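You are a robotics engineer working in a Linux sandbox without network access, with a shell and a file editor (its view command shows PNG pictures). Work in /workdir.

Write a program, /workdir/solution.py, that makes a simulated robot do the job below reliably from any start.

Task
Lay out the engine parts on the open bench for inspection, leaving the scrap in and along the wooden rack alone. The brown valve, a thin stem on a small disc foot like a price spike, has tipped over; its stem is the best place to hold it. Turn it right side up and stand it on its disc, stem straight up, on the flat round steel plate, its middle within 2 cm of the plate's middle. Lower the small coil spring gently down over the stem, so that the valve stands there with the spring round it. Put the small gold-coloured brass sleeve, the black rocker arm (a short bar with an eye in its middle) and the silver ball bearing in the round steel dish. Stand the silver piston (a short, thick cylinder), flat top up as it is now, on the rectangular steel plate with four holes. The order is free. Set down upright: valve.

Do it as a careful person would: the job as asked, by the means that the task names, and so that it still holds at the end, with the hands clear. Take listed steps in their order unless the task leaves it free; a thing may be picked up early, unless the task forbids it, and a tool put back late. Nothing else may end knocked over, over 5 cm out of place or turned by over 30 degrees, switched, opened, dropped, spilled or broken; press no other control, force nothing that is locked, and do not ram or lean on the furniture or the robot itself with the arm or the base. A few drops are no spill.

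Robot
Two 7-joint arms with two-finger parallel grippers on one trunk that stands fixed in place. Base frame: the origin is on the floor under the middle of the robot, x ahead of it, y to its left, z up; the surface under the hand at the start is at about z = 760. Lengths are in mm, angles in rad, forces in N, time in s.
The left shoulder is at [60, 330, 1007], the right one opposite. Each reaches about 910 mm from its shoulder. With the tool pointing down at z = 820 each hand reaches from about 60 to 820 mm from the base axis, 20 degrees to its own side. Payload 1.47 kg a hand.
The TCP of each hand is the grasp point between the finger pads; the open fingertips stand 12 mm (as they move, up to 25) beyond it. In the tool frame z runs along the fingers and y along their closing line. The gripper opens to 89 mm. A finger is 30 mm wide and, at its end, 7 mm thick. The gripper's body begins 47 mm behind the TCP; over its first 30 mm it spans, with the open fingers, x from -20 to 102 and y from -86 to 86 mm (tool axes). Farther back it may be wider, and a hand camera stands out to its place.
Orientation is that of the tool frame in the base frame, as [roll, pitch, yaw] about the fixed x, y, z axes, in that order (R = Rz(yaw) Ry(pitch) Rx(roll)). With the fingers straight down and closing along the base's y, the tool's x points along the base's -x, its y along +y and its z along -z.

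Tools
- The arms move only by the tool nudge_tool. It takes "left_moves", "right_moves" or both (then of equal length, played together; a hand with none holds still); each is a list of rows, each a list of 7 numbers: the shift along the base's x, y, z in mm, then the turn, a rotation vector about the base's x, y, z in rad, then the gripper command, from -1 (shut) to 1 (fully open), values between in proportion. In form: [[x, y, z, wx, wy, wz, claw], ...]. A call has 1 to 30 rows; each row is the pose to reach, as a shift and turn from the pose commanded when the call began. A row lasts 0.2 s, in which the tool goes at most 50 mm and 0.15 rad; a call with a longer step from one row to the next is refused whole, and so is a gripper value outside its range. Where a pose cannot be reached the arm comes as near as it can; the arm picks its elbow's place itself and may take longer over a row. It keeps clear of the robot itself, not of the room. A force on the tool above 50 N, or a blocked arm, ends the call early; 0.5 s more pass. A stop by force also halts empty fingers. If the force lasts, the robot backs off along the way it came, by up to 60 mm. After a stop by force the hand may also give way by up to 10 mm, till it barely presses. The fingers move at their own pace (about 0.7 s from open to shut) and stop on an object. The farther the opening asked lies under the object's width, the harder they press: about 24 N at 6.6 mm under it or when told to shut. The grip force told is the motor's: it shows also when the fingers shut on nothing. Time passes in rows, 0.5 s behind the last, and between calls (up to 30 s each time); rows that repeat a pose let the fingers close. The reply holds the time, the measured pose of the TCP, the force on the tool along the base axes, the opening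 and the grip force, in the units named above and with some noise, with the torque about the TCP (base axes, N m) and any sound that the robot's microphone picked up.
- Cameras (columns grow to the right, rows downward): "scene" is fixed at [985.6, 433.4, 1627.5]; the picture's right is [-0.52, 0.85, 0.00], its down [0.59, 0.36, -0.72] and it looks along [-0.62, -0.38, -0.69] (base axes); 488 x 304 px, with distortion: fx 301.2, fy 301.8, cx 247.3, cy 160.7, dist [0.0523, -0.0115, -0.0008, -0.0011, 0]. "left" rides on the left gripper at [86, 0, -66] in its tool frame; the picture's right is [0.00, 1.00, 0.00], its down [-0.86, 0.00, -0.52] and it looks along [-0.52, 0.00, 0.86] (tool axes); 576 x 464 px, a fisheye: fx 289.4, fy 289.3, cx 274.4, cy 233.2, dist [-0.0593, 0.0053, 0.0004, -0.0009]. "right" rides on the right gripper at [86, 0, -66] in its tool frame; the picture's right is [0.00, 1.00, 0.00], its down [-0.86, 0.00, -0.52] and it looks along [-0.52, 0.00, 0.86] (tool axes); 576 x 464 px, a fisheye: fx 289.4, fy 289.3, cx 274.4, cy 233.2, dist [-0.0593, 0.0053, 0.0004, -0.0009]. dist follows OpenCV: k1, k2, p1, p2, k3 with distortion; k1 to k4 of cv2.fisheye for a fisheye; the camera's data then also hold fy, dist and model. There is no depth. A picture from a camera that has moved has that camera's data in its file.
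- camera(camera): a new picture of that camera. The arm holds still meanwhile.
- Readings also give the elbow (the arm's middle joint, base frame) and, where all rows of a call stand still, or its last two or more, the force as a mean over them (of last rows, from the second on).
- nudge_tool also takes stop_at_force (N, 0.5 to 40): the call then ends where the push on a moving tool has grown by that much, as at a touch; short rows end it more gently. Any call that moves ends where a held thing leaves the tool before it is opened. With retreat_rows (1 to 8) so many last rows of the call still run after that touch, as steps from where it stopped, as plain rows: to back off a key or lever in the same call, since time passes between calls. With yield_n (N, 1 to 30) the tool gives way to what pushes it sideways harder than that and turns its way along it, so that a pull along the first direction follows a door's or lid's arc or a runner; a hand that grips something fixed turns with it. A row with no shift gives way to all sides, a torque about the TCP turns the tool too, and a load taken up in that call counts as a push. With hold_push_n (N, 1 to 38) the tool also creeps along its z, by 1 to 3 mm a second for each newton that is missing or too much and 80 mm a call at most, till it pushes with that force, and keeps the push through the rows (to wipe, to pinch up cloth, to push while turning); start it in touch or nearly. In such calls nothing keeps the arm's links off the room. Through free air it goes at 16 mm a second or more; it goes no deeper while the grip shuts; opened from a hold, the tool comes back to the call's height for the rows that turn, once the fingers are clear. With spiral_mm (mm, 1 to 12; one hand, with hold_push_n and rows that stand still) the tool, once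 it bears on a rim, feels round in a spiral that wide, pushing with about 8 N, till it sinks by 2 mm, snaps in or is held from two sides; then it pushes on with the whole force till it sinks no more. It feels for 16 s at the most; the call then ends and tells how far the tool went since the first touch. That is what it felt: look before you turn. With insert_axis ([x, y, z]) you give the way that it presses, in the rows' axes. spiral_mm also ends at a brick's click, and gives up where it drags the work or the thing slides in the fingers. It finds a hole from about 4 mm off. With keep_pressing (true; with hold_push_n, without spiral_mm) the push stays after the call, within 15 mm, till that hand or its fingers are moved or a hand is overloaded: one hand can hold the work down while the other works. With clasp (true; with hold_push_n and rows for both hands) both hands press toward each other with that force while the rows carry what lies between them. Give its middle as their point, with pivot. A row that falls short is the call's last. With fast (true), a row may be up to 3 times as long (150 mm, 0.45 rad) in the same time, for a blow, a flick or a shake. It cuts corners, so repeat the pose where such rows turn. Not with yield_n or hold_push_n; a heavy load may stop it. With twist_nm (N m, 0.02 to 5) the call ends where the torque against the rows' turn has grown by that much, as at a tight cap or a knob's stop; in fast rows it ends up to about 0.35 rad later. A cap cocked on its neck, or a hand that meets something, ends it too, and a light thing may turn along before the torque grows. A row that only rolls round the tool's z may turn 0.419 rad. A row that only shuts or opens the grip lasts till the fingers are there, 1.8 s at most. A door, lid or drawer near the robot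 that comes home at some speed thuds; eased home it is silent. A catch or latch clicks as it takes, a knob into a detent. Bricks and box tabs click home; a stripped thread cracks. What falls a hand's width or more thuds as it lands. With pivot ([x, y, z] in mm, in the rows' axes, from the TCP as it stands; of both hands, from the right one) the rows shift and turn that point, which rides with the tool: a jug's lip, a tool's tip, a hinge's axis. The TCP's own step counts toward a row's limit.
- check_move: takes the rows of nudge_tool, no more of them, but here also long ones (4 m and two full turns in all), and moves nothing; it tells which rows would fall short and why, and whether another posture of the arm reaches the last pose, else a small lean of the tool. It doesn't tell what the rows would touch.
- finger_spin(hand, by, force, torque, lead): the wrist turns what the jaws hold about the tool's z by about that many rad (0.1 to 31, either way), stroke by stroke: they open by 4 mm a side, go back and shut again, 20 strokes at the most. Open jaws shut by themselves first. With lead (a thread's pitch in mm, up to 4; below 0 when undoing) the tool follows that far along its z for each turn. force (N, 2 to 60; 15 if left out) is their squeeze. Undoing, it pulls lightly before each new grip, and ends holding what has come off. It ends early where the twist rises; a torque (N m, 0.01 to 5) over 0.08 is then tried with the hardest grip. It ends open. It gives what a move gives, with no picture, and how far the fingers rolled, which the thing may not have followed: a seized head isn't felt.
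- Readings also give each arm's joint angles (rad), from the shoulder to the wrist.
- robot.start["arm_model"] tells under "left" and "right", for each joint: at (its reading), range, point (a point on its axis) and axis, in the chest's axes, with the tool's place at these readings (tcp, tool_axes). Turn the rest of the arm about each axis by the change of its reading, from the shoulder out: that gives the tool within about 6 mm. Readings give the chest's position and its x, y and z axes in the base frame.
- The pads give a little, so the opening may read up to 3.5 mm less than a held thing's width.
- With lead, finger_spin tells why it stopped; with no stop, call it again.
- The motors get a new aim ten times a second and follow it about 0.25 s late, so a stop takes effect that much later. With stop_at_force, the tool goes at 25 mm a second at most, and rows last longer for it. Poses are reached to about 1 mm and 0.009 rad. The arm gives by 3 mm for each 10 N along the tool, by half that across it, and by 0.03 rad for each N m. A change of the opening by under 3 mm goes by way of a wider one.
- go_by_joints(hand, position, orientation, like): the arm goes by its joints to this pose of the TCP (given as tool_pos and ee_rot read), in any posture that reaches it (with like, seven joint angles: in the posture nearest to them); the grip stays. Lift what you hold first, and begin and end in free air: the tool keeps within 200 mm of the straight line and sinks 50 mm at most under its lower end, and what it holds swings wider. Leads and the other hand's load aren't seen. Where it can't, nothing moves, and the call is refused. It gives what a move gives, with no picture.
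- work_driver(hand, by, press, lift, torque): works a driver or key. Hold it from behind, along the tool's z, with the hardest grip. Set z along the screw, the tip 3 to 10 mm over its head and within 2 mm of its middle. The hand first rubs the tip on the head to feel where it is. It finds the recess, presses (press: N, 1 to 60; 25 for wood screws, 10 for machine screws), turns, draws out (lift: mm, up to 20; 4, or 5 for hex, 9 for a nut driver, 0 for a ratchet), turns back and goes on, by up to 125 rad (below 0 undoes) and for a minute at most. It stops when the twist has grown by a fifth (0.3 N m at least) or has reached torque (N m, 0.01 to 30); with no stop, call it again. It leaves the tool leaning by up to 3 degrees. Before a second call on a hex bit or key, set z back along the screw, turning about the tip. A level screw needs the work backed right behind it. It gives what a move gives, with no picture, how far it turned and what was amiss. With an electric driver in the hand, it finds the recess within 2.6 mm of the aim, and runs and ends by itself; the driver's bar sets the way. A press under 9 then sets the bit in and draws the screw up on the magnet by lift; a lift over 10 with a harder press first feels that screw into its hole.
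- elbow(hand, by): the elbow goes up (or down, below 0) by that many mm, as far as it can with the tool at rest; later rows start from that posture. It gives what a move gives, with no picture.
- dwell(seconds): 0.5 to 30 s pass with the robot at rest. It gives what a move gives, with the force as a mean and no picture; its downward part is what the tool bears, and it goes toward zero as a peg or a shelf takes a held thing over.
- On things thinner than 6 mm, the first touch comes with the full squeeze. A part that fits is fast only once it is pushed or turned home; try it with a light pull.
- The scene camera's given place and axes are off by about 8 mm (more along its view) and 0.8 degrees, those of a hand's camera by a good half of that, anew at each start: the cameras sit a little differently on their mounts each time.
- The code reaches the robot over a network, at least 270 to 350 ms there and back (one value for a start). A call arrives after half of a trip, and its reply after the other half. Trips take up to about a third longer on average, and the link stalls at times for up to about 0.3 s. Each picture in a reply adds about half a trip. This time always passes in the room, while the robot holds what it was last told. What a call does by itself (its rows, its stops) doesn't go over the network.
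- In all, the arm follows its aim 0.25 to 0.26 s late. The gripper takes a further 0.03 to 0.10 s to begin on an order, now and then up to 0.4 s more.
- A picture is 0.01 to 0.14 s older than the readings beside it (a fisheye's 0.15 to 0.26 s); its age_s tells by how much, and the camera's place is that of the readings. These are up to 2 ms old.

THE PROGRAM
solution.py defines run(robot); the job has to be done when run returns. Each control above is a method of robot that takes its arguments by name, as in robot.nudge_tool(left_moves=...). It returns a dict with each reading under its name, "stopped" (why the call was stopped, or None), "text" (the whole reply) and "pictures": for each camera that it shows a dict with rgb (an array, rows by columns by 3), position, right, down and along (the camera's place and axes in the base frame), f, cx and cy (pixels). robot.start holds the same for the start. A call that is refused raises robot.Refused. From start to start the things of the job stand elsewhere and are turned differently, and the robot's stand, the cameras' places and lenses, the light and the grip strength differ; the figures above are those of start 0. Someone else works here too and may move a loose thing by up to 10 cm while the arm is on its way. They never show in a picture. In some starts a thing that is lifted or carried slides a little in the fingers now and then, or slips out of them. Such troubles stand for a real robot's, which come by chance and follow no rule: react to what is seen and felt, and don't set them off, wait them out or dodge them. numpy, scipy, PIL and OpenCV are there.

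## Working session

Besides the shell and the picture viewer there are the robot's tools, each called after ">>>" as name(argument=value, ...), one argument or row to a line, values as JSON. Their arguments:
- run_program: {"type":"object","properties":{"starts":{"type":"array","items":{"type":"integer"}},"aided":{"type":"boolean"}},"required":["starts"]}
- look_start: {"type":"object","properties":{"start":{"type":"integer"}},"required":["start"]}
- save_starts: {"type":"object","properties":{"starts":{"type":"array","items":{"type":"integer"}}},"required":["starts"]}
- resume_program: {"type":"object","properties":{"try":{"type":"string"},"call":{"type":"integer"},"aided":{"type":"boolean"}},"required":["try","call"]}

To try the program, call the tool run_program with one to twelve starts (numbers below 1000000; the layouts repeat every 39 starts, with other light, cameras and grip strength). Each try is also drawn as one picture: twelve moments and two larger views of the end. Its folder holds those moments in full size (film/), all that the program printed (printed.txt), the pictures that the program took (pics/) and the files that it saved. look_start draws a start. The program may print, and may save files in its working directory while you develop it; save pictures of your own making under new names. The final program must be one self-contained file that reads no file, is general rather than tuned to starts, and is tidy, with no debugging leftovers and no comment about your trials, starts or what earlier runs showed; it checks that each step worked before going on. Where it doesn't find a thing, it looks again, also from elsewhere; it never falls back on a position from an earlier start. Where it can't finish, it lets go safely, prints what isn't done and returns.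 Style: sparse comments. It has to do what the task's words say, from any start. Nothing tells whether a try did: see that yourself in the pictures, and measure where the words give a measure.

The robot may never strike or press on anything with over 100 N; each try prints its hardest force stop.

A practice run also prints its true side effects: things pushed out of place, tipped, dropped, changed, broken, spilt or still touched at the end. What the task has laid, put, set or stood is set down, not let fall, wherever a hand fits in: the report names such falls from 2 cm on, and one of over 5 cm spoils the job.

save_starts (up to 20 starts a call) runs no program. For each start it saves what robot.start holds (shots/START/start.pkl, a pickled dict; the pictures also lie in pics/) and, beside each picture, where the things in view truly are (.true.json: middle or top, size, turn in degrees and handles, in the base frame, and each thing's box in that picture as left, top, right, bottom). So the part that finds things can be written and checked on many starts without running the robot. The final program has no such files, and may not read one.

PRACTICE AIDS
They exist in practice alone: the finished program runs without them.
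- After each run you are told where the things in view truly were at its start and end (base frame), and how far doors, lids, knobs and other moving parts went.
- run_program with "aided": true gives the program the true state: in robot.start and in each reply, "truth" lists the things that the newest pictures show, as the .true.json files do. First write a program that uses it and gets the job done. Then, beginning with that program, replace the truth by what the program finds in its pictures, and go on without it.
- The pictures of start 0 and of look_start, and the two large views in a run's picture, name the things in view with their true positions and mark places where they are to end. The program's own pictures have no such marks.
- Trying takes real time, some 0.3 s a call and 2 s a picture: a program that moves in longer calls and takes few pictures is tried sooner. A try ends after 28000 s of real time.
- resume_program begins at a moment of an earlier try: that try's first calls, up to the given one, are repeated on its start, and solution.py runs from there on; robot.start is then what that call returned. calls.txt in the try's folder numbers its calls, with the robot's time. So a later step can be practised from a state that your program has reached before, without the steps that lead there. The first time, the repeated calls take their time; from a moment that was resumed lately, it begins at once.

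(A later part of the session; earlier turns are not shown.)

```bash
cd /workdir && ls && wc -l src/*.py && cat src/e_arm.py src/f_bench.py
```

```text
feat.pkl
feat2.pkl
mounts.pkl
mounts2.pkl
pics
runs
shots
solution.py
src
start0
tools
view
  142 src/a_camera.py
   54 src/b_calibrate.py
  169 src/c_parts.py
  177 src/d_find.py
  173 src/e_arm.py
  126 src/f_bench.py
  208 src/g_plan.py
  235 src/h_job.py
 1284 total
HIGH = BENCH + 195


class Trouble(Exception):
    """A step did not go as planned."""


class Slipped(Trouble):
    pass


class Arm:
    def __init__(self, robot, hand):
        self.robot, self.hand, self.side = robot, hand, 1 if hand == "left" else -1
        self.reading = start = robot.start
        model, chest = start["arm_model"][hand], np.array(start["chest axes"], float)
        self.points = np.array(model["point"]) @ chest + start["chest position"]
        self.axes = unit(np.array(model["axis"]) @ chest)
        self.zero, self.limits = np.array(model["at"]), np.array(model["range"])
        self.rest = self.measured()
        self.shoulder = self.points[0]
        self.claw, self.grip, self.parked = 1.0, None, False
        self.halted()

    def measured(self):
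        return (np.array(self.reading[self.hand + "_tool_pos"], float),
                Rotation.from_euler("xyz", self.reading[self.hand + "_ee_rot"]).as_matrix())

    @property
    def opening(self):
        return self.reading[self.hand + "_opening"]

    def bearing(self, point):
        return np.arctan2(point[1] - self.shoulder[1], point[0] - self.shoulder[0])

    def covers(self, point, stretch=0):
        return 300 - stretch < apart(point, self.shoulder) < 670 + stretch and self.side * point[1] > -160 - stretch

    def unwound(self, pose):
        """The same pose, with the yaw that lies within the wrist's range."""
        middle = self.bearing(pose) + self.side * np.pi
        return np.r_[pose[:3], middle + wrap(pose[3] - middle), pose[4:]]

    def forward(self, joints):
        turn, shift, points, axes = np.eye(3), np.zeros(3), [], []
        for point, axis, angle in zip(self.points, self.axes, joints - self.zero):
            points.append(turn @ point + shift)
            axes.append(turn @ axis)
            step = cv2.Rodrigues(axis * angle)[0]
            turn, shift = turn @ step, shift + turn @ (point - step @ point)
        return turn @ self.rest[0] + shift, turn @ self.rest[1], np.array(points), np.array(axes)

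    def posture(self, pose):
        """Elbow-up joint angles for a pose, or None where it is not comfortably in reach."""
        pose = self.unwound(pose)
        bearing, target = self.bearing(pose), tool_rotation(pose)
        wrist = pose[:3] - 247 * target[:, 2]
        if np.linalg.norm(wrist - self.shoulder) > 715 or min(self.side * pose[1], self.side * wrist[1]) < -200:
            return None
        sense = np.sign(self.axes[0, 2])
        joints = np.array([sense * bearing, 0.2, 0, 1.5, 0, 1.3, wrap(sense * (bearing - pose[3]) + np.pi)])
        for _ in range(40):
            place, turn, points, axes = self.forward(joints)
            error = np.r_[(pose[:3] - place) / 300, Rotation.from_matrix(target @ turn.T).as_rotvec()]
            if np.abs(error).max() < 0.002:
                inside = np.minimum(joints - self.limits[:, 0], self.limits[:, 1] - joints).min() > 0.15
                bent = np.linalg.norm(points[4] - self.shoulder) < 638 and joints[5] > 0.25
                return joints if inside and bent and points[4, 2] > BENCH + 125 else None
            slopes = np.c_[np.cross(axes, place - points) / 300, axes].T * [1, 1, 0, 1, 1, 1, 1]
            step = slopes.T @ np.linalg.solve(slopes @ slopes.T + 0.002 * np.eye(6), error)
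            joints = joints + step * min(1, 0.4 / np.abs(step).max())
        return None

    def path(self, stops, step):
        poses = [self.pose]
        for stop in stops:
            stop = np.array(stop, float)
            change = stop - poses[-1]
            count = int(max(1, np.ceil(np.linalg.norm(change[:3]) / step), np.ceil(np.linalg.norm(change[3:]) / 0.125)))
            poses += list(np.linspace(poses[-1], stop, count + 1)[1:])
        return np.array(poses[1:])

    def rows(self, poses):
        turns = Rotation.from_matrix(tool_rotation(poses) @ self.aim[1].T).as_rotvec()
        return np.c_[poses[:, :3] - self.aim[0], turns, np.full(len(poses), self.claw)].tolist()

    def move(self, *stops, step=40.0, guard=None):
        """Straight through these poses; gives False where a touch ended it."""
        poses, self.parked = self.path(stops, step), False
        for leg in np.array_split(poses, int(np.ceil(len(poses) / 29))):
            options = {self.hand + "_moves": self.rows(np.vstack([leg, leg[-1]]))}
            if guard:
                options["stop_at_force"] = guard
            self.reading = self.robot.nudge_tool(**options)
            stopped = self.reading["stopped"] or ""
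            place, turn = self.measured()
            strayed = np.linalg.norm(place - leg[-1, :3]) > 8 or angle_between(turn, tool_rotation(leg[-1])) > 0.06
            if stopped or strayed or "out of reach" in self.reading["text"]:
                self.halted()
            else:
                self.arrived(leg[-1])
            if self.grip and ("left the tool" in stopped or self.opening < self.grip.least):
                raise Slipped("the %s slipped out of the fingers" % self.grip.name)
            if guard and "as was asked" in stopped:
                return False
            if stopped or strayed:
                raise Trouble("the %s arm was held up" % self.hand)
        return True

    def lower(self, pose, beyond):
        """Down to a pose and a little beyond, till it touches; gives how far above the pose it stopped."""
        if self.move(raised(pose, self.pose[2] - pose[2]), raised(pose, 7), step=5, guard=4):
            self.move(raised(pose, -beyond), step=1.5, guard=3)
        return self.measured()[0][2] - pose[2]

    def fingers(self, opening):
        self.claw = float(np.clip(opening / 44.5 - 1, -1, 1))
        self.reading = self.robot.nudge_tool(**{self.hand + "_moves": [[0] * 6 + [self.claw]] * 2})

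    def arrived(self, pose):
        """Rows count from the commanded pose, which the measured one follows with some play."""
        place, turn = self.measured()
        self.pose, wanted = np.array(pose, float), tool_rotation(pose)
        play = Rotation.from_matrix(turn @ wanted.T).as_rotvec()
        self.aim = pose[:3] + 0.3 * (place - pose[:3]), cv2.Rodrigues(0.3 * play)[0] @ wanted

    def halted(self):
        self.aim, self.pose = self.measured(), self.actual()

    def actual(self):
        place, turn = self.measured()
        return self.unwound(np.r_[place, Rotation.from_matrix(turn * [-1.0, 1.0, -1.0]).as_euler("ZYX")])

    def rise(self):
        if self.pose[2] < HIGH - 10:
            with suppress(Trouble):
                self.move(raised(self.pose, min(60, HIGH - self.pose[2])), step=15)
                self.move(raised(self.pose, HIGH - self.pose[2]))

    def swing(self, pose):
        """Go by the joints, high over the bench; this also puts the elbow back up."""
        self.rise()
        pose, posture, self.parked = self.unwound(pose), self.posture(pose), False
        if posture is None or self.pose[2] < HIGH - 50:
            raise Trouble("the %s arm has no way there" % self.hand)
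        try:
            self.reading = self.robot.go_by_joints(
                hand=self.hand, position=pose[:3].tolist(), like=posture.tolist(),
                orientation=Rotation.from_matrix(tool_rotation(pose)).as_euler("xyz").tolist())
        except self.robot.Refused:
            self.move(pose)
            return
        if self.reading["stopped"] or np.linalg.norm(self.measured()[0] - pose[:3]) > 12:
            self.halted()
            raise Trouble("the %s arm was held up" % self.hand)
        self.arrived(pose)

    def park(self):
        if not self.parked:
            self.swing(np.array([260, 470 * self.side, 1080, 2.6 * self.side, 0, 0]))
            self.parked = True

    def look(self):
        picture = self.robot.camera(camera=self.hand)["pictures"][self.hand]
        return View(self.hand, picture, *self.measured(), self.opening, self.grip and self.grip.box())


def raised(pose, height):
    return pose + np.r_[0, 0, height, 0, 0, 0]


def angle_between(first, second):
    return float(np.arccos(np.clip((np.trace(first @ second.T) - 1) / 2, -1, 1)))
DECKS = {"dish": (4, 50), "sump plate": (8, 55), "round plate": (6, 40), "bearing": (12, 20), "valve": (3, 7)}
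GOALS = {"piston": "sump plate", "rocker": "dish", "bearing": "dish", "sleeve": "dish", "valve": "round plate", "spring": "valve"}


def in_sight(point, views):
    views = best_views(views, point, 2)
    return len(views) == 2 and apart(views[0].place, point) < 260


class Bench:
    """Where the parts are thought to be, and what else stands about."""

    def __init__(self):
        self.places, self.clutter = {}, np.zeros((0, 3))

    def floors(self, name, pose):
        """The heights of what a part could stand on here; DECKS gives each one's height and reach."""
        found, bare = [], True
        for other, (height, reach) in DECKS.items():
            place = self.places.get(other)
            if name in GOALS and other != name and place is not None and slant(place) < 0.3 and apart(place, pose) < reach:
                found.append(PARTS[other].foot(place) + height)
                bare = bare and apart(place, pose) > reach - 18
        return np.array([BENCH] * bare + found)

    def settled(self, name, pose, views):
        """A pose that nearly rests flat on something is made to, unless it seems to lean on a neighbour."""
        part = self.model(name, pose)
        rest, floors = part.rest(pose), self.floors(name, pose)
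        floor = floors[np.abs(floors + rest.height - pose[2]).argmin()]
        flat = np.r_[pose[:2], floor + rest.height, pose[3], np.copysign(rest.tilt, pose[4]), 0]
        flat = refine(part, flat, views, 1.0, rounds=4, count=20)
        props = self.points([name] + ["valve", "spring"] * self.threaded(pose))
        props = props[props[:, 2] > floor + 1.5, :2]
        propped = name in GOALS and cKDTree(part.body(pose)[:, :2]).query(props)[0].min(initial=99) < 4
        if not propped and abs(slant(pose) - rest.tilt) < 0.12 and abs(flat[2] - pose[2]) < 6:
            return flat
        return flat if likeness(part, flat, views) > likeness(part, pose, views) - 0.06 else pose

    def threaded(self, pose):
        """Whether a valve at this pose has the spring round its stem."""
        coil = self.places.get("spring")
        return coil is not None and max(slant(coil), slant(pose)) < 0.3 and apart(coil, pose) < 8

    def model(self, name, pose):
        return STEM if name == "valve" and self.threaded(pose) else PARTS[name]

    def taken(self, name, pose):
        """Whether another part is known to fill this place."""
        return any(other in GOALS and name in GOALS and {other, name} != {"spring", "valve"}
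                   and apart(place, pose) < 0.5 * (PARTS[other].radius + PARTS[name].radius)
                   and abs(PARTS[other].foot(place) - PARTS[name].foot(pose)) < 8 for other, place in self.places.items())

    def guesses(self, name, known, overhead):
        part = PARTS[name]
        if known is not None:
            yield known
        for rest in part.rests:
            for pose in overhead.candidates(part, rest, 14 if name in GOALS else 4):
                yield pose
                if rest.period > np.pi and name == "piston":
                    yield pose + [0, 0, 0, np.pi, 0, 0]
            if name in GOALS:
                for pose in overhead.candidates(part, rest._replace(height=rest.height + 9), 20):
                    for floor in set(self.floors(name, pose)) - {BENCH}:
                        yield np.r_[pose[:2], floor + rest.height, pose[3:]]
        if name == "valve" and "spring" in self.places:
            yield np.r_[self.places["spring"][:2], self.places["spring"][2] + 14, 0, 0, 0]

    def locate(self, name, overhead):
        """The likeliest pose of a part and how like the part it is; where it was last seen, less is asked of it."""
        known = self.places.pop(name, None)
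        best, winner = 0.0, None
        for pose in self.guesses(name, known, overhead):
            bonus = 0.3 * (pose is known)
            part, views = self.model(name, pose), best_views(overhead.views, pose[:3], 5)
            if views and (bonus or match(part, pose[None], views, True)[0] > 0.05):
                pose = refine(part, pose, views, 2.5, 2.5, 0.03 * (name in GOALS), rounds=5, count=26)
                value = likeness(part, pose, views) + bonus
                if value > best and not self.taken(name, pose):
                    best, winner = value, (part, pose, views)
            if bonus and best > 1.05:
                break
        return best, winner and self.settled(name, refine(*winner, 1.5, 1.5, 0.04 * (name in GOALS)), winner[2])

    def update(self, views, names):
        """Find these parts anew, unless out of sight or inside the spring; gives the doubtful sightings."""
        overhead, doubts = Overhead(views, AREA), {}
        for name in names:
            known = self.places.get(name)
            if known is None or (in_sight(known[:3], views) and self.model(name, known) is not STEM):
                value, pose = self.locate(name, overhead)
                if value > (0.25 if name in ("bearing", "sleeve") else 0.52):
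                    self.places[name] = pose
                if value < 0.72:
                    doubts[name] = pose
        return doubts

    def sighted(self, name, view):
        """A part's place as a close view shows it; raises Trouble where it is not about where it was."""
        known = self.places[name]
        part = self.model(name, known)
        pose = refine(part, known, [view], 3.5)
        if apart(pose, known) > 10 or likeness(part, pose, [view]) < 0.2:
            raise Trouble("the %s is not where it was" % name)
        return pose

    def points(self, but):
        return np.vstack([np.zeros((0, 3))] + [PARTS[name].body(pose) for name, pose in self.places.items() if name not in but])

    def note_clutter(self, points):
        """Keep those points that are not owed to the parts, which will move."""
        for name, place in self.places.items():
            gaps = cKDTree(PARTS[name].body(place)[:, :2]).query(points[:, :2])[0]
            points = points[gaps > 12 + 0.4 * (points[:, 2] - BENCH)]
        self.clutter = points

    def in_place(self, name):
        if name not in self.places or GOALS[name] not in self.places:
            return False
        pose, goal = self.places[name], self.places[GOALS[name]]
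        if GOALS[name] == "dish":
            return apart(pose, goal) < 48
        if name == "spring":
            return self.in_place("valve") and self.threaded(goal) and pose[2] < goal[2] - 5
        return slant(pose) < 0.15 and apart(pose, goal) < 13
```

```bash
cd /workdir && cat src/g_plan.py src/h_job.py
```

```text
# A part's width between the pads, and how far above its middle they close on it.
HOLDS = {"piston": (52, 0), "rocker": (22, 0), "bearing": (42, 0), "sleeve": (22, 3), "valve": (5, 9), "spring": (23, 4)}
# Offsets from the dish's middle and yaws that leave room for the fingers, filled in this order.
SLOTS = {"rocker": (24, 0, np.pi / 2), "bearing": (-15.6, -12.9, 0.7), "sleeve": (-6.1, 25.1, 1.3)}
BODY = np.array([((-20, -86, -77), (102, 86, -47)), ((-48, -48, -200), (105, 48, -77)), ((-70, -70, -330), (70, 70, -200))])
YAWS = np.arange(24) * np.pi / 12
PLAY, BLOCKED = 14, 1000


def room(points, hand, boxes):
    """The least distance from these points to boxes of the tool frame."""
    local = (points - hand[:3]) @ tool_rotation(hand)
    local = local[((local > boxes.min((0, 1)) - 25) & (local < boxes.max((0, 1)) + 25)).all(1)]
    out = np.abs(local[:, None] - boxes.mean(1)) - (boxes[:, 1] - boxes[:, 0]) / 2
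    return (np.linalg.norm(np.maximum(out, 0), axis=-1) + np.minimum(out.max(-1), 0)).min(initial=25.0)


def set_back(hand, height):
    """A pose from which the camera sees past the fingers what lies under the given one."""
    return hand + np.r_[30 * np.cos(hand[3]), 30 * np.sin(hand[3]), height, 0, 0, 0]


def heading(pose):
    """The yaw at which the camera is toward a lying part's top, or the fingers across the rocker's eye."""
    axis = rotation(pose)[:, 2]
    return np.arctan2(-axis[1], -axis[0]) if lies(pose) else pose[3]


def top_of(name, pose, yaw):
    """A part's axis; a lying spring's top is whichever end is toward the camera."""
    axis = rotation(pose)[:, 2]
    return -axis if name == "spring" and axis[0] * np.cos(yaw) + axis[1] * np.sin(yaw) > 0.7 else axis


def grasp_pose(name, pose, yaw, tilt):
    width, station = HOLDS[name]
    point = pose[:3] + top_of(name, pose, yaw) * station
    depth = point[2] - max(PARTS[name].foot(pose), BENCH) - 15 * abs(np.sin(tilt)) - 2
    hand = np.r_[point, yaw, tilt, 0]
    hand[:3] -= tool_rotation(hand)[:, 2] * (tip_depth(width) - min(9, depth / np.cos(tilt)))
    return hand


class Grip:
    """A part as it sits between the fingers."""

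    def __init__(self, name, pose, hand):
        self.name, self.part, self.width = name, PARTS[name], HOLDS[name][0]
        self.least = max(self.width - 9, 1.2)
        axis = top_of(name, pose, hand[3])
        self.lean = np.arctan2(axis[0] * np.cos(hand[3]) + axis[1] * np.sin(hand[3]), axis[2]) - hand[4]
        self.offset = (pose[:3] - hand[:3]) @ rotation(hand)
        self.points = self.part.body(self.carried(np.zeros(6))) * [-1, 1, -1]
        self.tree = cKDTree(self.points)

    def carried(self, hand):
        return np.r_[hand[:3] + rotation(hand) @ self.offset, hand[3], wrap(hand[4] + self.lean), 0]

    def box(self):
        return np.array([self.points.min(0), self.points.max(0)])

    def release(self, spot, yaw, tilt):
        """The hand's pose with the part resting on this spot."""
        pose = self.carried(np.array([0, 0, 0, yaw, tilt, 0]))
        return np.r_[spot - np.r_[pose[:2], self.part.foot(pose)], yaw, tilt, 0]


class Move(NamedTuple):
    cost: float
    name: str
    arm: Arm
    grasp: np.ndarray
    release: np.ndarray
    spot: np.ndarray
    goal: str


class Planner:
    def __init__(self, bench, arms):
        self.bench, self.arms, self.random, self.whim = bench, arms, np.random.default_rng(0), 0.0

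    def plan(self, name, failures, relayed=False, aside=False):
        """The next move for a part: to its goal, or else to a free spot from which it can go on.

        After failures the costs are shaken up, so that another way gets its turn."""
        self.whim, tipped = 2.0 * failures, slant(self.bench.places[name])
        stages = [(0, 0, GOALS[name]), (2 * BLOCKED if relayed else 25, 0, None)][aside:]
        if name not in SLOTS and tipped > 0.7:
            turn = tipped if tipped < 2.4 else np.pi / 2
            stages = [(0, turn, GOALS[name]), (20, turn, None), (2 * BLOCKED if relayed else 120, 0, None)][name != "valve":]
        best = None
        for extra, turn, goal in stages:
            tilts = [(0, 0), (8, 0.2), (8, -0.2), (14, 0.35), (14, -0.35)]
            if turn:
                tilts = [(cost, np.clip(end - turn, -0.45, -0.15)) for cost, end in ((0, 1.43 if name == "valve" else 1.27), (8, 1.33))]
            for cost, tilt in tilts:
                for arm in self.arms:
                    if not best or best.cost > extra + cost + 10:
                        move = self.option(name, arm, tilt, turn, goal, extra + cost * (1 + 2 * (goal == "dish")))
                        best = move if move and (not best or move.cost < best.cost) else best
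        return best

    def cheapest(self, choices, crowding, possible):
        best = None
        for cost, hand, *more in sorted(choices, key=lambda choice: choice[0]):
            if best and cost > best[0]:
                break
            cost += crowding(hand) + self.whim * self.random.exponential()
            if (not best or cost < best[0]) and possible(hand):
                best = (cost, hand, *more)
        return best

    def crowding(self, points, hand, boxes, grip=None, enough=9):
        gap, loose = room(points, hand, boxes), room(self.bench.clutter, hand, boxes)
        if grip and len(points):
            gap = min(gap, grip.tree.query((points - hand[:3]) @ tool_rotation(hand), distance_upper_bound=12)[0].min() - 1.5)
        return 27 * max(1 - gap / enough, 0) + BLOCKED * (gap < 0.5) + min(20 - min(loose, 20), 35) * (0.7 + 5 * (hand[4] > 1))

    def option(self, name, arm, tilt, turn, goal, extra):
        bench, pose, width = self.bench, self.bench.places[name], HOLDS[name][0]
        nested = ["valve"] * (name == "spring" and self.on_valve(pose))
        yaws = YAWS
        if lies(pose) or name == "rocker":
            yaws = heading(pose) + np.array([0, np.pi][:1 if turn and name != "spring" else 2])
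        points = bench.points([name] + nested)
        points = points[points[:, 2] > PARTS[name].foot(pose) + 1.5]
        between = [((-15, -width / 2, -47), (15, width / 2, tip_depth(width) - 3))]
        boxes = np.vstack([finger_boxes(width + PLAY), between, BODY])
        grasps = [arm.unwound(grasp_pose(name, pose, yaw, tilt)) for yaw in yaws]
        found = self.cheapest(
            [(2 * abs(hand[3] - arm.bearing(hand) - 2.8 * arm.side), hand) for hand in grasps],
            lambda hand: self.crowding(points, hand, boxes),
            lambda hand: all(arm.posture(stop) is not None for stop in (hand, set_back(hand, HIGH - hand[2]))))
        if not found:
            return None
        cost, grasp = found
        grip = Grip(name, pose, grasp)
        choices = [(extra + 2 * abs(hand[3] - grasp[3]), hand, spot) for extra, spot, yaw in self.spots(name, arm, turn, goal)
                   for hand in [arm.unwound(grip.release(spot, yaw, tilt + turn))]]
        if not choices:
            return None
        others = bench.points([name] + ["valve"] * (goal == "valve"))
        others = others[others[:, 2] > choices[0][2][2] + 1.5]
        holding = np.vstack([finger_boxes(width + (2 if goal == "dish" else PLAY)), BODY])
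        found = self.cheapest(
            choices, lambda hand: self.crowding(others, hand, holding, grip, 3 if goal == "dish" else 9),
            lambda hand: arm.posture(hand) is not None and self.route(arm, grip, grasp, set_back(hand, 0), (0,)) is not None)
        return found and Move(extra + cost + found[0], name, arm, grasp, *found[1:], goal)

    def on_valve(self, pose):
        return "valve" in self.bench.places and apart(pose, self.bench.places["valve"]) < 8

    def spots(self, name, arm, turn, goal):
        """Where the part may be set down, as (cost, spot, yaw of the hand)."""
        places = self.bench.places
        if goal:
            middle = np.r_[places[goal][:2], PARTS[goal].foot(places[goal]) + DECKS[goal][0]]
            if not arm.covers(middle, 130):
                return []
            if goal != "dish":
                return [(0, middle, yaw) for yaw in YAWS]
            found, inside = [], [other for other in SLOTS if other != name and self.bench.in_place(other)]
            for angle in np.arange(72) * np.pi / 36:
                slots = {other: middle + rotation([0, 0, 0, angle, 0, 0]) @ np.r_[slot[:2], 0] for other, slot in SLOTS.items()}
                cost = sum(2 * apart(slots[other], places[other]) for other in inside)
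                found += [(cost, slots[name], angle + SLOTS[name][2] + flip) for flip in (0, np.pi)]
            return found
        target, pose = places.get(GOALS[name], places[name]), places[name]
        cells = grid((340, 700, -390, 400), 26).reshape(-1, 2)
        filled = np.vstack([self.bench.points([name]), self.bench.clutter])
        free = cKDTree(filled[filled[:, 2] < BENCH + 30, :2]).query(cells)[0] - PARTS[name].radius
        helpers = [other for other in self.arms if other.covers(target, 130)]
        costs = [(0.05 * apart(cell, target) + 0.02 * apart(cell, pose) + 0.6 * max(45 - gap, 0), np.r_[cell, BENCH])
                 for cell, gap in zip(cells, free) if gap > 12 and arm.covers(cell) and apart(cell, pose) > 30 * (not turn)
                 and (turn or any(other.covers(cell) for other in helpers))]
        shift = not turn and name not in SLOTS and slant(pose) > 0.7
        return [(cost, spot, yaw) for cost, spot in sorted(costs, key=lambda entry: entry[0])[:25] for yaw in YAWS
                if not shift or abs(np.sin(yaw - arm.bearing(spot))) > 0.9]

    def route(self, arm, grip, start, end, bends=(0, 70, -70, 140, -140)):
        """Poses from above one pose to above another, clear of all that stands between; None if out of reach."""
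        clutter = self.bench.clutter
        points = np.vstack([self.bench.points([grip.name]), clutter[clutter[:, 2] < BENCH + 40]])
        boxes = np.vstack([finger_boxes(grip.width), BODY, [grip.box()]])
        corners = np.array([(x, y, z) for box in boxes for x in box[:, 0] for y in box[:, 1] for z in box[:, 2]])
        lift = BENCH + np.clip(tip_depth(grip.width) - grip.box()[0, 2] + 3, 24, 38)
        share = np.linspace(0, 1, int(max(apart(start, end) / 20, np.linalg.norm((end - start)[3:]) / 0.11)) + 2)
        radius = np.interp(share, [0, 1], [apart(pose, arm.shoulder) for pose in (start, end)])
        bearing = np.interp(share, [0, 1], [arm.bearing(pose) for pose in (start, end)])
        arc = arm.shoulder[:2] + radius[:, None] * np.c_[np.cos(bearing), np.sin(bearing)]
        across = np.sin(np.pi * share)[:, None] * unit(np.cross(UP, (end - start)[:3])[:2])
        routes = []
        for bend in bends:
            poses = np.linspace(start, end, len(share))
            poses[:, :2] = arc + bend * across
            if bend and (abs(bend) > 0.6 * apart(start, end) or poses[:, 0].min() < min(start[0], end[0], 330) - 5):
                continue
            for pose in poses:
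                pose[2] = lift - (corners @ tool_rotation(pose)[2]).min()
                while room(points, pose, boxes) < 17:
                    pose[2] += 5
            poses[:, 2] = maximum_filter1d(poses[:, 2], 3)
            poses[0, 2], poses[-1, 2] = max(poses[0, 2], start[2]), max(poses[-1, 2], end[2])
            routes.append((poses[:, 2].mean() + 0.5 * poses[:, 2].max() + 0.1 * abs(bend), poses))
        for _, poses in sorted(routes, key=lambda entry: entry[0]):
            if all(arm.posture(pose) is not None for pose in poses[::-3]):
                return poses
        return None
LOOKOUTS = {
    "left": [(380, 130, 1000, 0.3, 0.2), (330, 400, 990, 1.2, 0.3), (500, 440, 990, 2.1, 0.4),
             (700, 360, 990, 3.1, 0.5), (740, 120, 990, 2.9, 0.5), (540, 170, 990, 2.4, 0.5)],
    "right": [(380, -360, 1000, -0.7, 0.3), (330, -100, 990, -0.6, 0.3), (480, -40, 990, -1.6, 0.4),
              (660, -140, 990, -2.9, 0.5), (540, -340, 990, -2.6, 0.5), (380, -300, 990, -3.4, 0.5)]}
MOVES_PER_PART = 14


class Job:
    def __init__(self, robot):
        self.robot, self.bench = robot, Bench()
        self.arms = [Arm(robot, hand) for hand in ("left", "right")]
        self.planner, self.mounts = Planner(self.bench, self.arms), None
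        self.moves, self.failures = dict.fromkeys(GOALS, 0), dict.fromkeys(GOALS, 0)
        self.fallen, self.relayed = set(), set()

    def call(self, arm):
        """Make room for one arm."""
        for other in self.arms:
            if other is not arm:
                other.park()

    def look(self, arm):
        view = arm.look()
        if self.mounts:
            view.prepare(self.mounts[arm.hand])
        return view

    def tour(self, stops):
        """A view from each (arm, pose) that can be reached."""
        views = []
        for arm in sorted(self.arms, key=lambda arm: arm.parked):
            for pose in (pose for owner, pose in stops if owner is arm):
                with suppress(Trouble):
                    self.call(arm)
                    arm.swing(pose)
                    views.append(self.look(arm))
        return views

    def lookouts(self, turn=0.0):
        """The poses that overlook the bench, turned about each arm's shoulder."""
        spin = rotation([0, 0, 0, turn, 0, 0])
        return [(arm, np.r_[arm.shoulder + spin @ (pose[:3] - arm.shoulder), pose[3] + turn, pose[4], 0])
                for arm in self.arms for pose in LOOKOUTS[arm.hand]]

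    def close_ups(self, point):
        """Two poses for a nearer look at a point, away from anything tall."""
        arm = min(self.arms, key=lambda arm: apart(point, arm.shoulder))
        tall, stops = self.bench.clutter[self.bench.clutter[:, 2] > BENCH + 130], []
        for turn in (2.2, 4.1, 1.2, 5.1):
            yaw = arm.bearing(point) + arm.side * turn
            pose = np.r_[point[:2] + 75 * np.array([np.cos(yaw), np.sin(yaw)]), HIGH - 10, yaw, 0.2, 0]
            if (np.hypot(*(tall - pose[:3]).T[:2]) < 120).sum() < 40 and arm.posture(pose) is not None:
                stops.append((arm, pose))
        return stops[:2]

    def study(self, views):
        """Bring the places up to date; doubtful sightings get a closer look."""
        doubts = self.bench.update(views, PARTS)
        nearer = self.tour([stop for pose in doubts.values() if pose is not None for stop in self.close_ups(pose)])
        if nearer:
            views += nearer
            for name in doubts:
                self.bench.places.pop(name, None)
            self.bench.update(views, doubts)

    def first_survey(self):
        views = self.tour(self.lookouts())
        self.mounts = calibrate(views)
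        for view in views:
            view.prepare(self.mounts[view.hand])
        self.bench.clutter = everything = clutter(views)
        self.search([], views)
        self.bench.note_clutter(everything)

    def search(self, stops, views):
        """Look from these poses, then from more and more others while a part is missing."""
        rest = [stop for stop in self.lookouts() if not views and not any(np.allclose(stop[1], pose) for _, pose in stops)]
        for batch in (stops, rest, self.lookouts(0.2), self.lookouts(-0.17)):
            if batch or batch is stops:
                views += self.tour(batch)
                self.study(views)
            if len(self.bench.places) == len(PARTS):
                break

    def look_round(self, points, count):
        stops = self.lookouts()
        chosen = {n for point in points for n in np.argsort([apart(pose, point) for _, pose in stops])[:count]}
        self.search([stops[n] for n in sorted(chosen)], [])

    def pick(self, move):
        arm, name, places, width = move.arm, move.name, self.bench.places, HOLDS[move.name][0]
        self.call(arm)
        arm.swing(set_back(move.grasp, HIGH - move.grasp[2]))
        arm.fingers(width + PLAY)
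        hover = set_back(move.grasp, 88)
        level = hover * [1, 1, 1, 1, hover[4] > 0, 1]
        arm.move(hover if arm.posture(level) is None else level)
        before, places[name] = places[name], self.bench.sighted(name, self.look(arm))
        turned = wrap(heading(places[name]) - heading(before)) * (name == "rocker" or lies(before))
        grasp = grasp_pose(name, places[name], move.grasp[3] + turned, move.grasp[4])
        thin = name == "valve" and lies(before)
        if arm.lower(grasp, 6 * thin) > 6:
            raise Trouble("the fingers met something on their way down to the %s" % name)
        self.bench.sighted(name, self.look(arm))
        arm.fingers(0)
        grip = Grip(name, places[name], arm.actual())
        if not grip.least < arm.opening < width + 5:
            raise Trouble("the fingers did not close on the %s" % name)
        arm.grip = grip

    def carry(self, arm, end):
        poses = self.planner.route(arm, arm.grip, arm.pose, end)
        if poses is None:
            raise Trouble("there is no way to carry the %s" % arm.grip.name)
        if poses[0, 2] > arm.pose[2] + 3:
            arm.move(poses[0], step=15)
        arm.move(*poses[1:], step=30)

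    def deliver(self, move):
        arm, name, places = move.arm, move.name, self.bench.places
        spot, (yaw, tilt) = move.spot.copy(), move.release[3:5]
        self.carry(arm, set_back(move.release, 0))
        view = self.look(arm)
        if move.goal:
            before, places[move.goal] = places[move.goal], self.bench.sighted(move.goal, view)
            spot[:2] += places[move.goal][:2] - before[:2]
        if name in ("valve", "spring"):
            hand = arm.actual()
            arm.grip = Grip(name, refine(PARTS[name], arm.grip.carried(hand), [view], 1.5, 5, 0.05, held=True), hand)
        release = arm.grip.release(spot, yaw, tilt)
        self.carry(arm, release)
        self.set_down(arm, release, 7 if move.goal == "dish" else PLAY)

    def set_down(self, arm, release, play):
        grip = arm.grip
        if arm.lower(release, 10) > min(grip.part.height, 25):
            raise Trouble("the %s met something on its way down" % grip.name)
        pose = grip.carried(arm.actual())
        pose[2] = grip.carried(release)[2]
        arm.grip = None
        arm.fingers(grip.width + play)
        self.bench.places[grip.name] = pose
        self.fallen.discard(grip.name)
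        arm.move(raised(arm.pose, 88), step=12)

    def let_go(self, arm, back):
        """Set what is held back down where it came from, or else where the hand is."""
        with suppress(Trouble):
            self.carry(arm, back)
            self.set_down(arm, back, PLAY)
        if arm.grip:
            name, arm.grip = arm.grip.name, None
            self.fallen.add(name)
            self.bench.places.pop(name, None)
            if arm.opening > 1:
                with suppress(Trouble):
                    arm.move(raised(arm.pose, BENCH + 5 - arm.pose[2]), step=4, guard=3)
            arm.fingers(HOLDS[name][0] + PLAY)

    def perform(self, move):
        arm, name = move.arm, move.name
        self.moves[name] += 1
        self.relayed.discard(name)
        try:
            self.pick(move)
            self.deliver(move)
            view = self.look(arm)
            for thing in filter(None, (name, move.goal)):
                self.bench.places[thing] = self.bench.sighted(thing, view)
            if not move.goal and abs(move.release[4] - move.grasp[4]) < 0.1:
                self.relayed.add(name)
        except Trouble as trouble:
            print("Looking again:", trouble)
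            if isinstance(trouble, Slipped):
                arm.grip = None
                self.fallen.add(name)
                self.bench.places.pop(name)
            else:
                self.failures[name] += 1
            spot = arm.pose
            if arm.grip:
                self.let_go(arm, move.grasp)
            arm.fingers(HOLDS[name][0] + PLAY)
            self.look_round([spot, arm.pose], 4)

    def left_over(self):
        """A part that fell counts only once it has been set down again."""
        return [name for name in GOALS if name in self.fallen or not self.bench.in_place(name)]

    def next_move(self):
        places, left, blocked = self.bench.places, self.left_over(), []
        for name in left:
            ready = name in places and GOALS[name] in places and not (name == "spring" and "valve" in left)
            if ready and self.moves[name] < MOVES_PER_PART:
                move = self.planner.plan(name, self.failures[name], name in self.relayed)
                if move and move.cost < BLOCKED:
                    return move
                blocked += [move] * bool(move)
        if blocked and "spring" in places and "spring" in left and "spring" not in self.relayed:
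            move = self.planner.plan("spring", self.failures["spring"], aside=True)
            if move and move.cost < BLOCKED and self.moves["spring"] < MOVES_PER_PART:
                return move
        return min(blocked, key=lambda move: move.cost, default=None)

    def work(self):
        for arm in self.arms:
            with suppress(Trouble):
                arm.park()
        self.first_survey()
        checked = True
        while (move := self.next_move()) or not checked:
            if move:
                self.perform(move)
            else:
                self.look_round([self.bench.places[goal] for goal in set(GOALS.values()) if goal in self.bench.places], 3)
            checked = not move

    def withdraw(self):
        for arm in self.arms:
            with suppress(Trouble, self.robot.Refused):
                if arm.grip:
                    self.let_go(arm, arm.pose)
                arm.park()


def run(robot):
    job = Job(robot)
    try:
        job.work()
    except Exception as error:
        print("Stopped early:", repr(error))
    job.withdraw()
    left = job.left_over()
    print("Not done: " + ", ".join(left) if left else "All parts are laid out.")
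```

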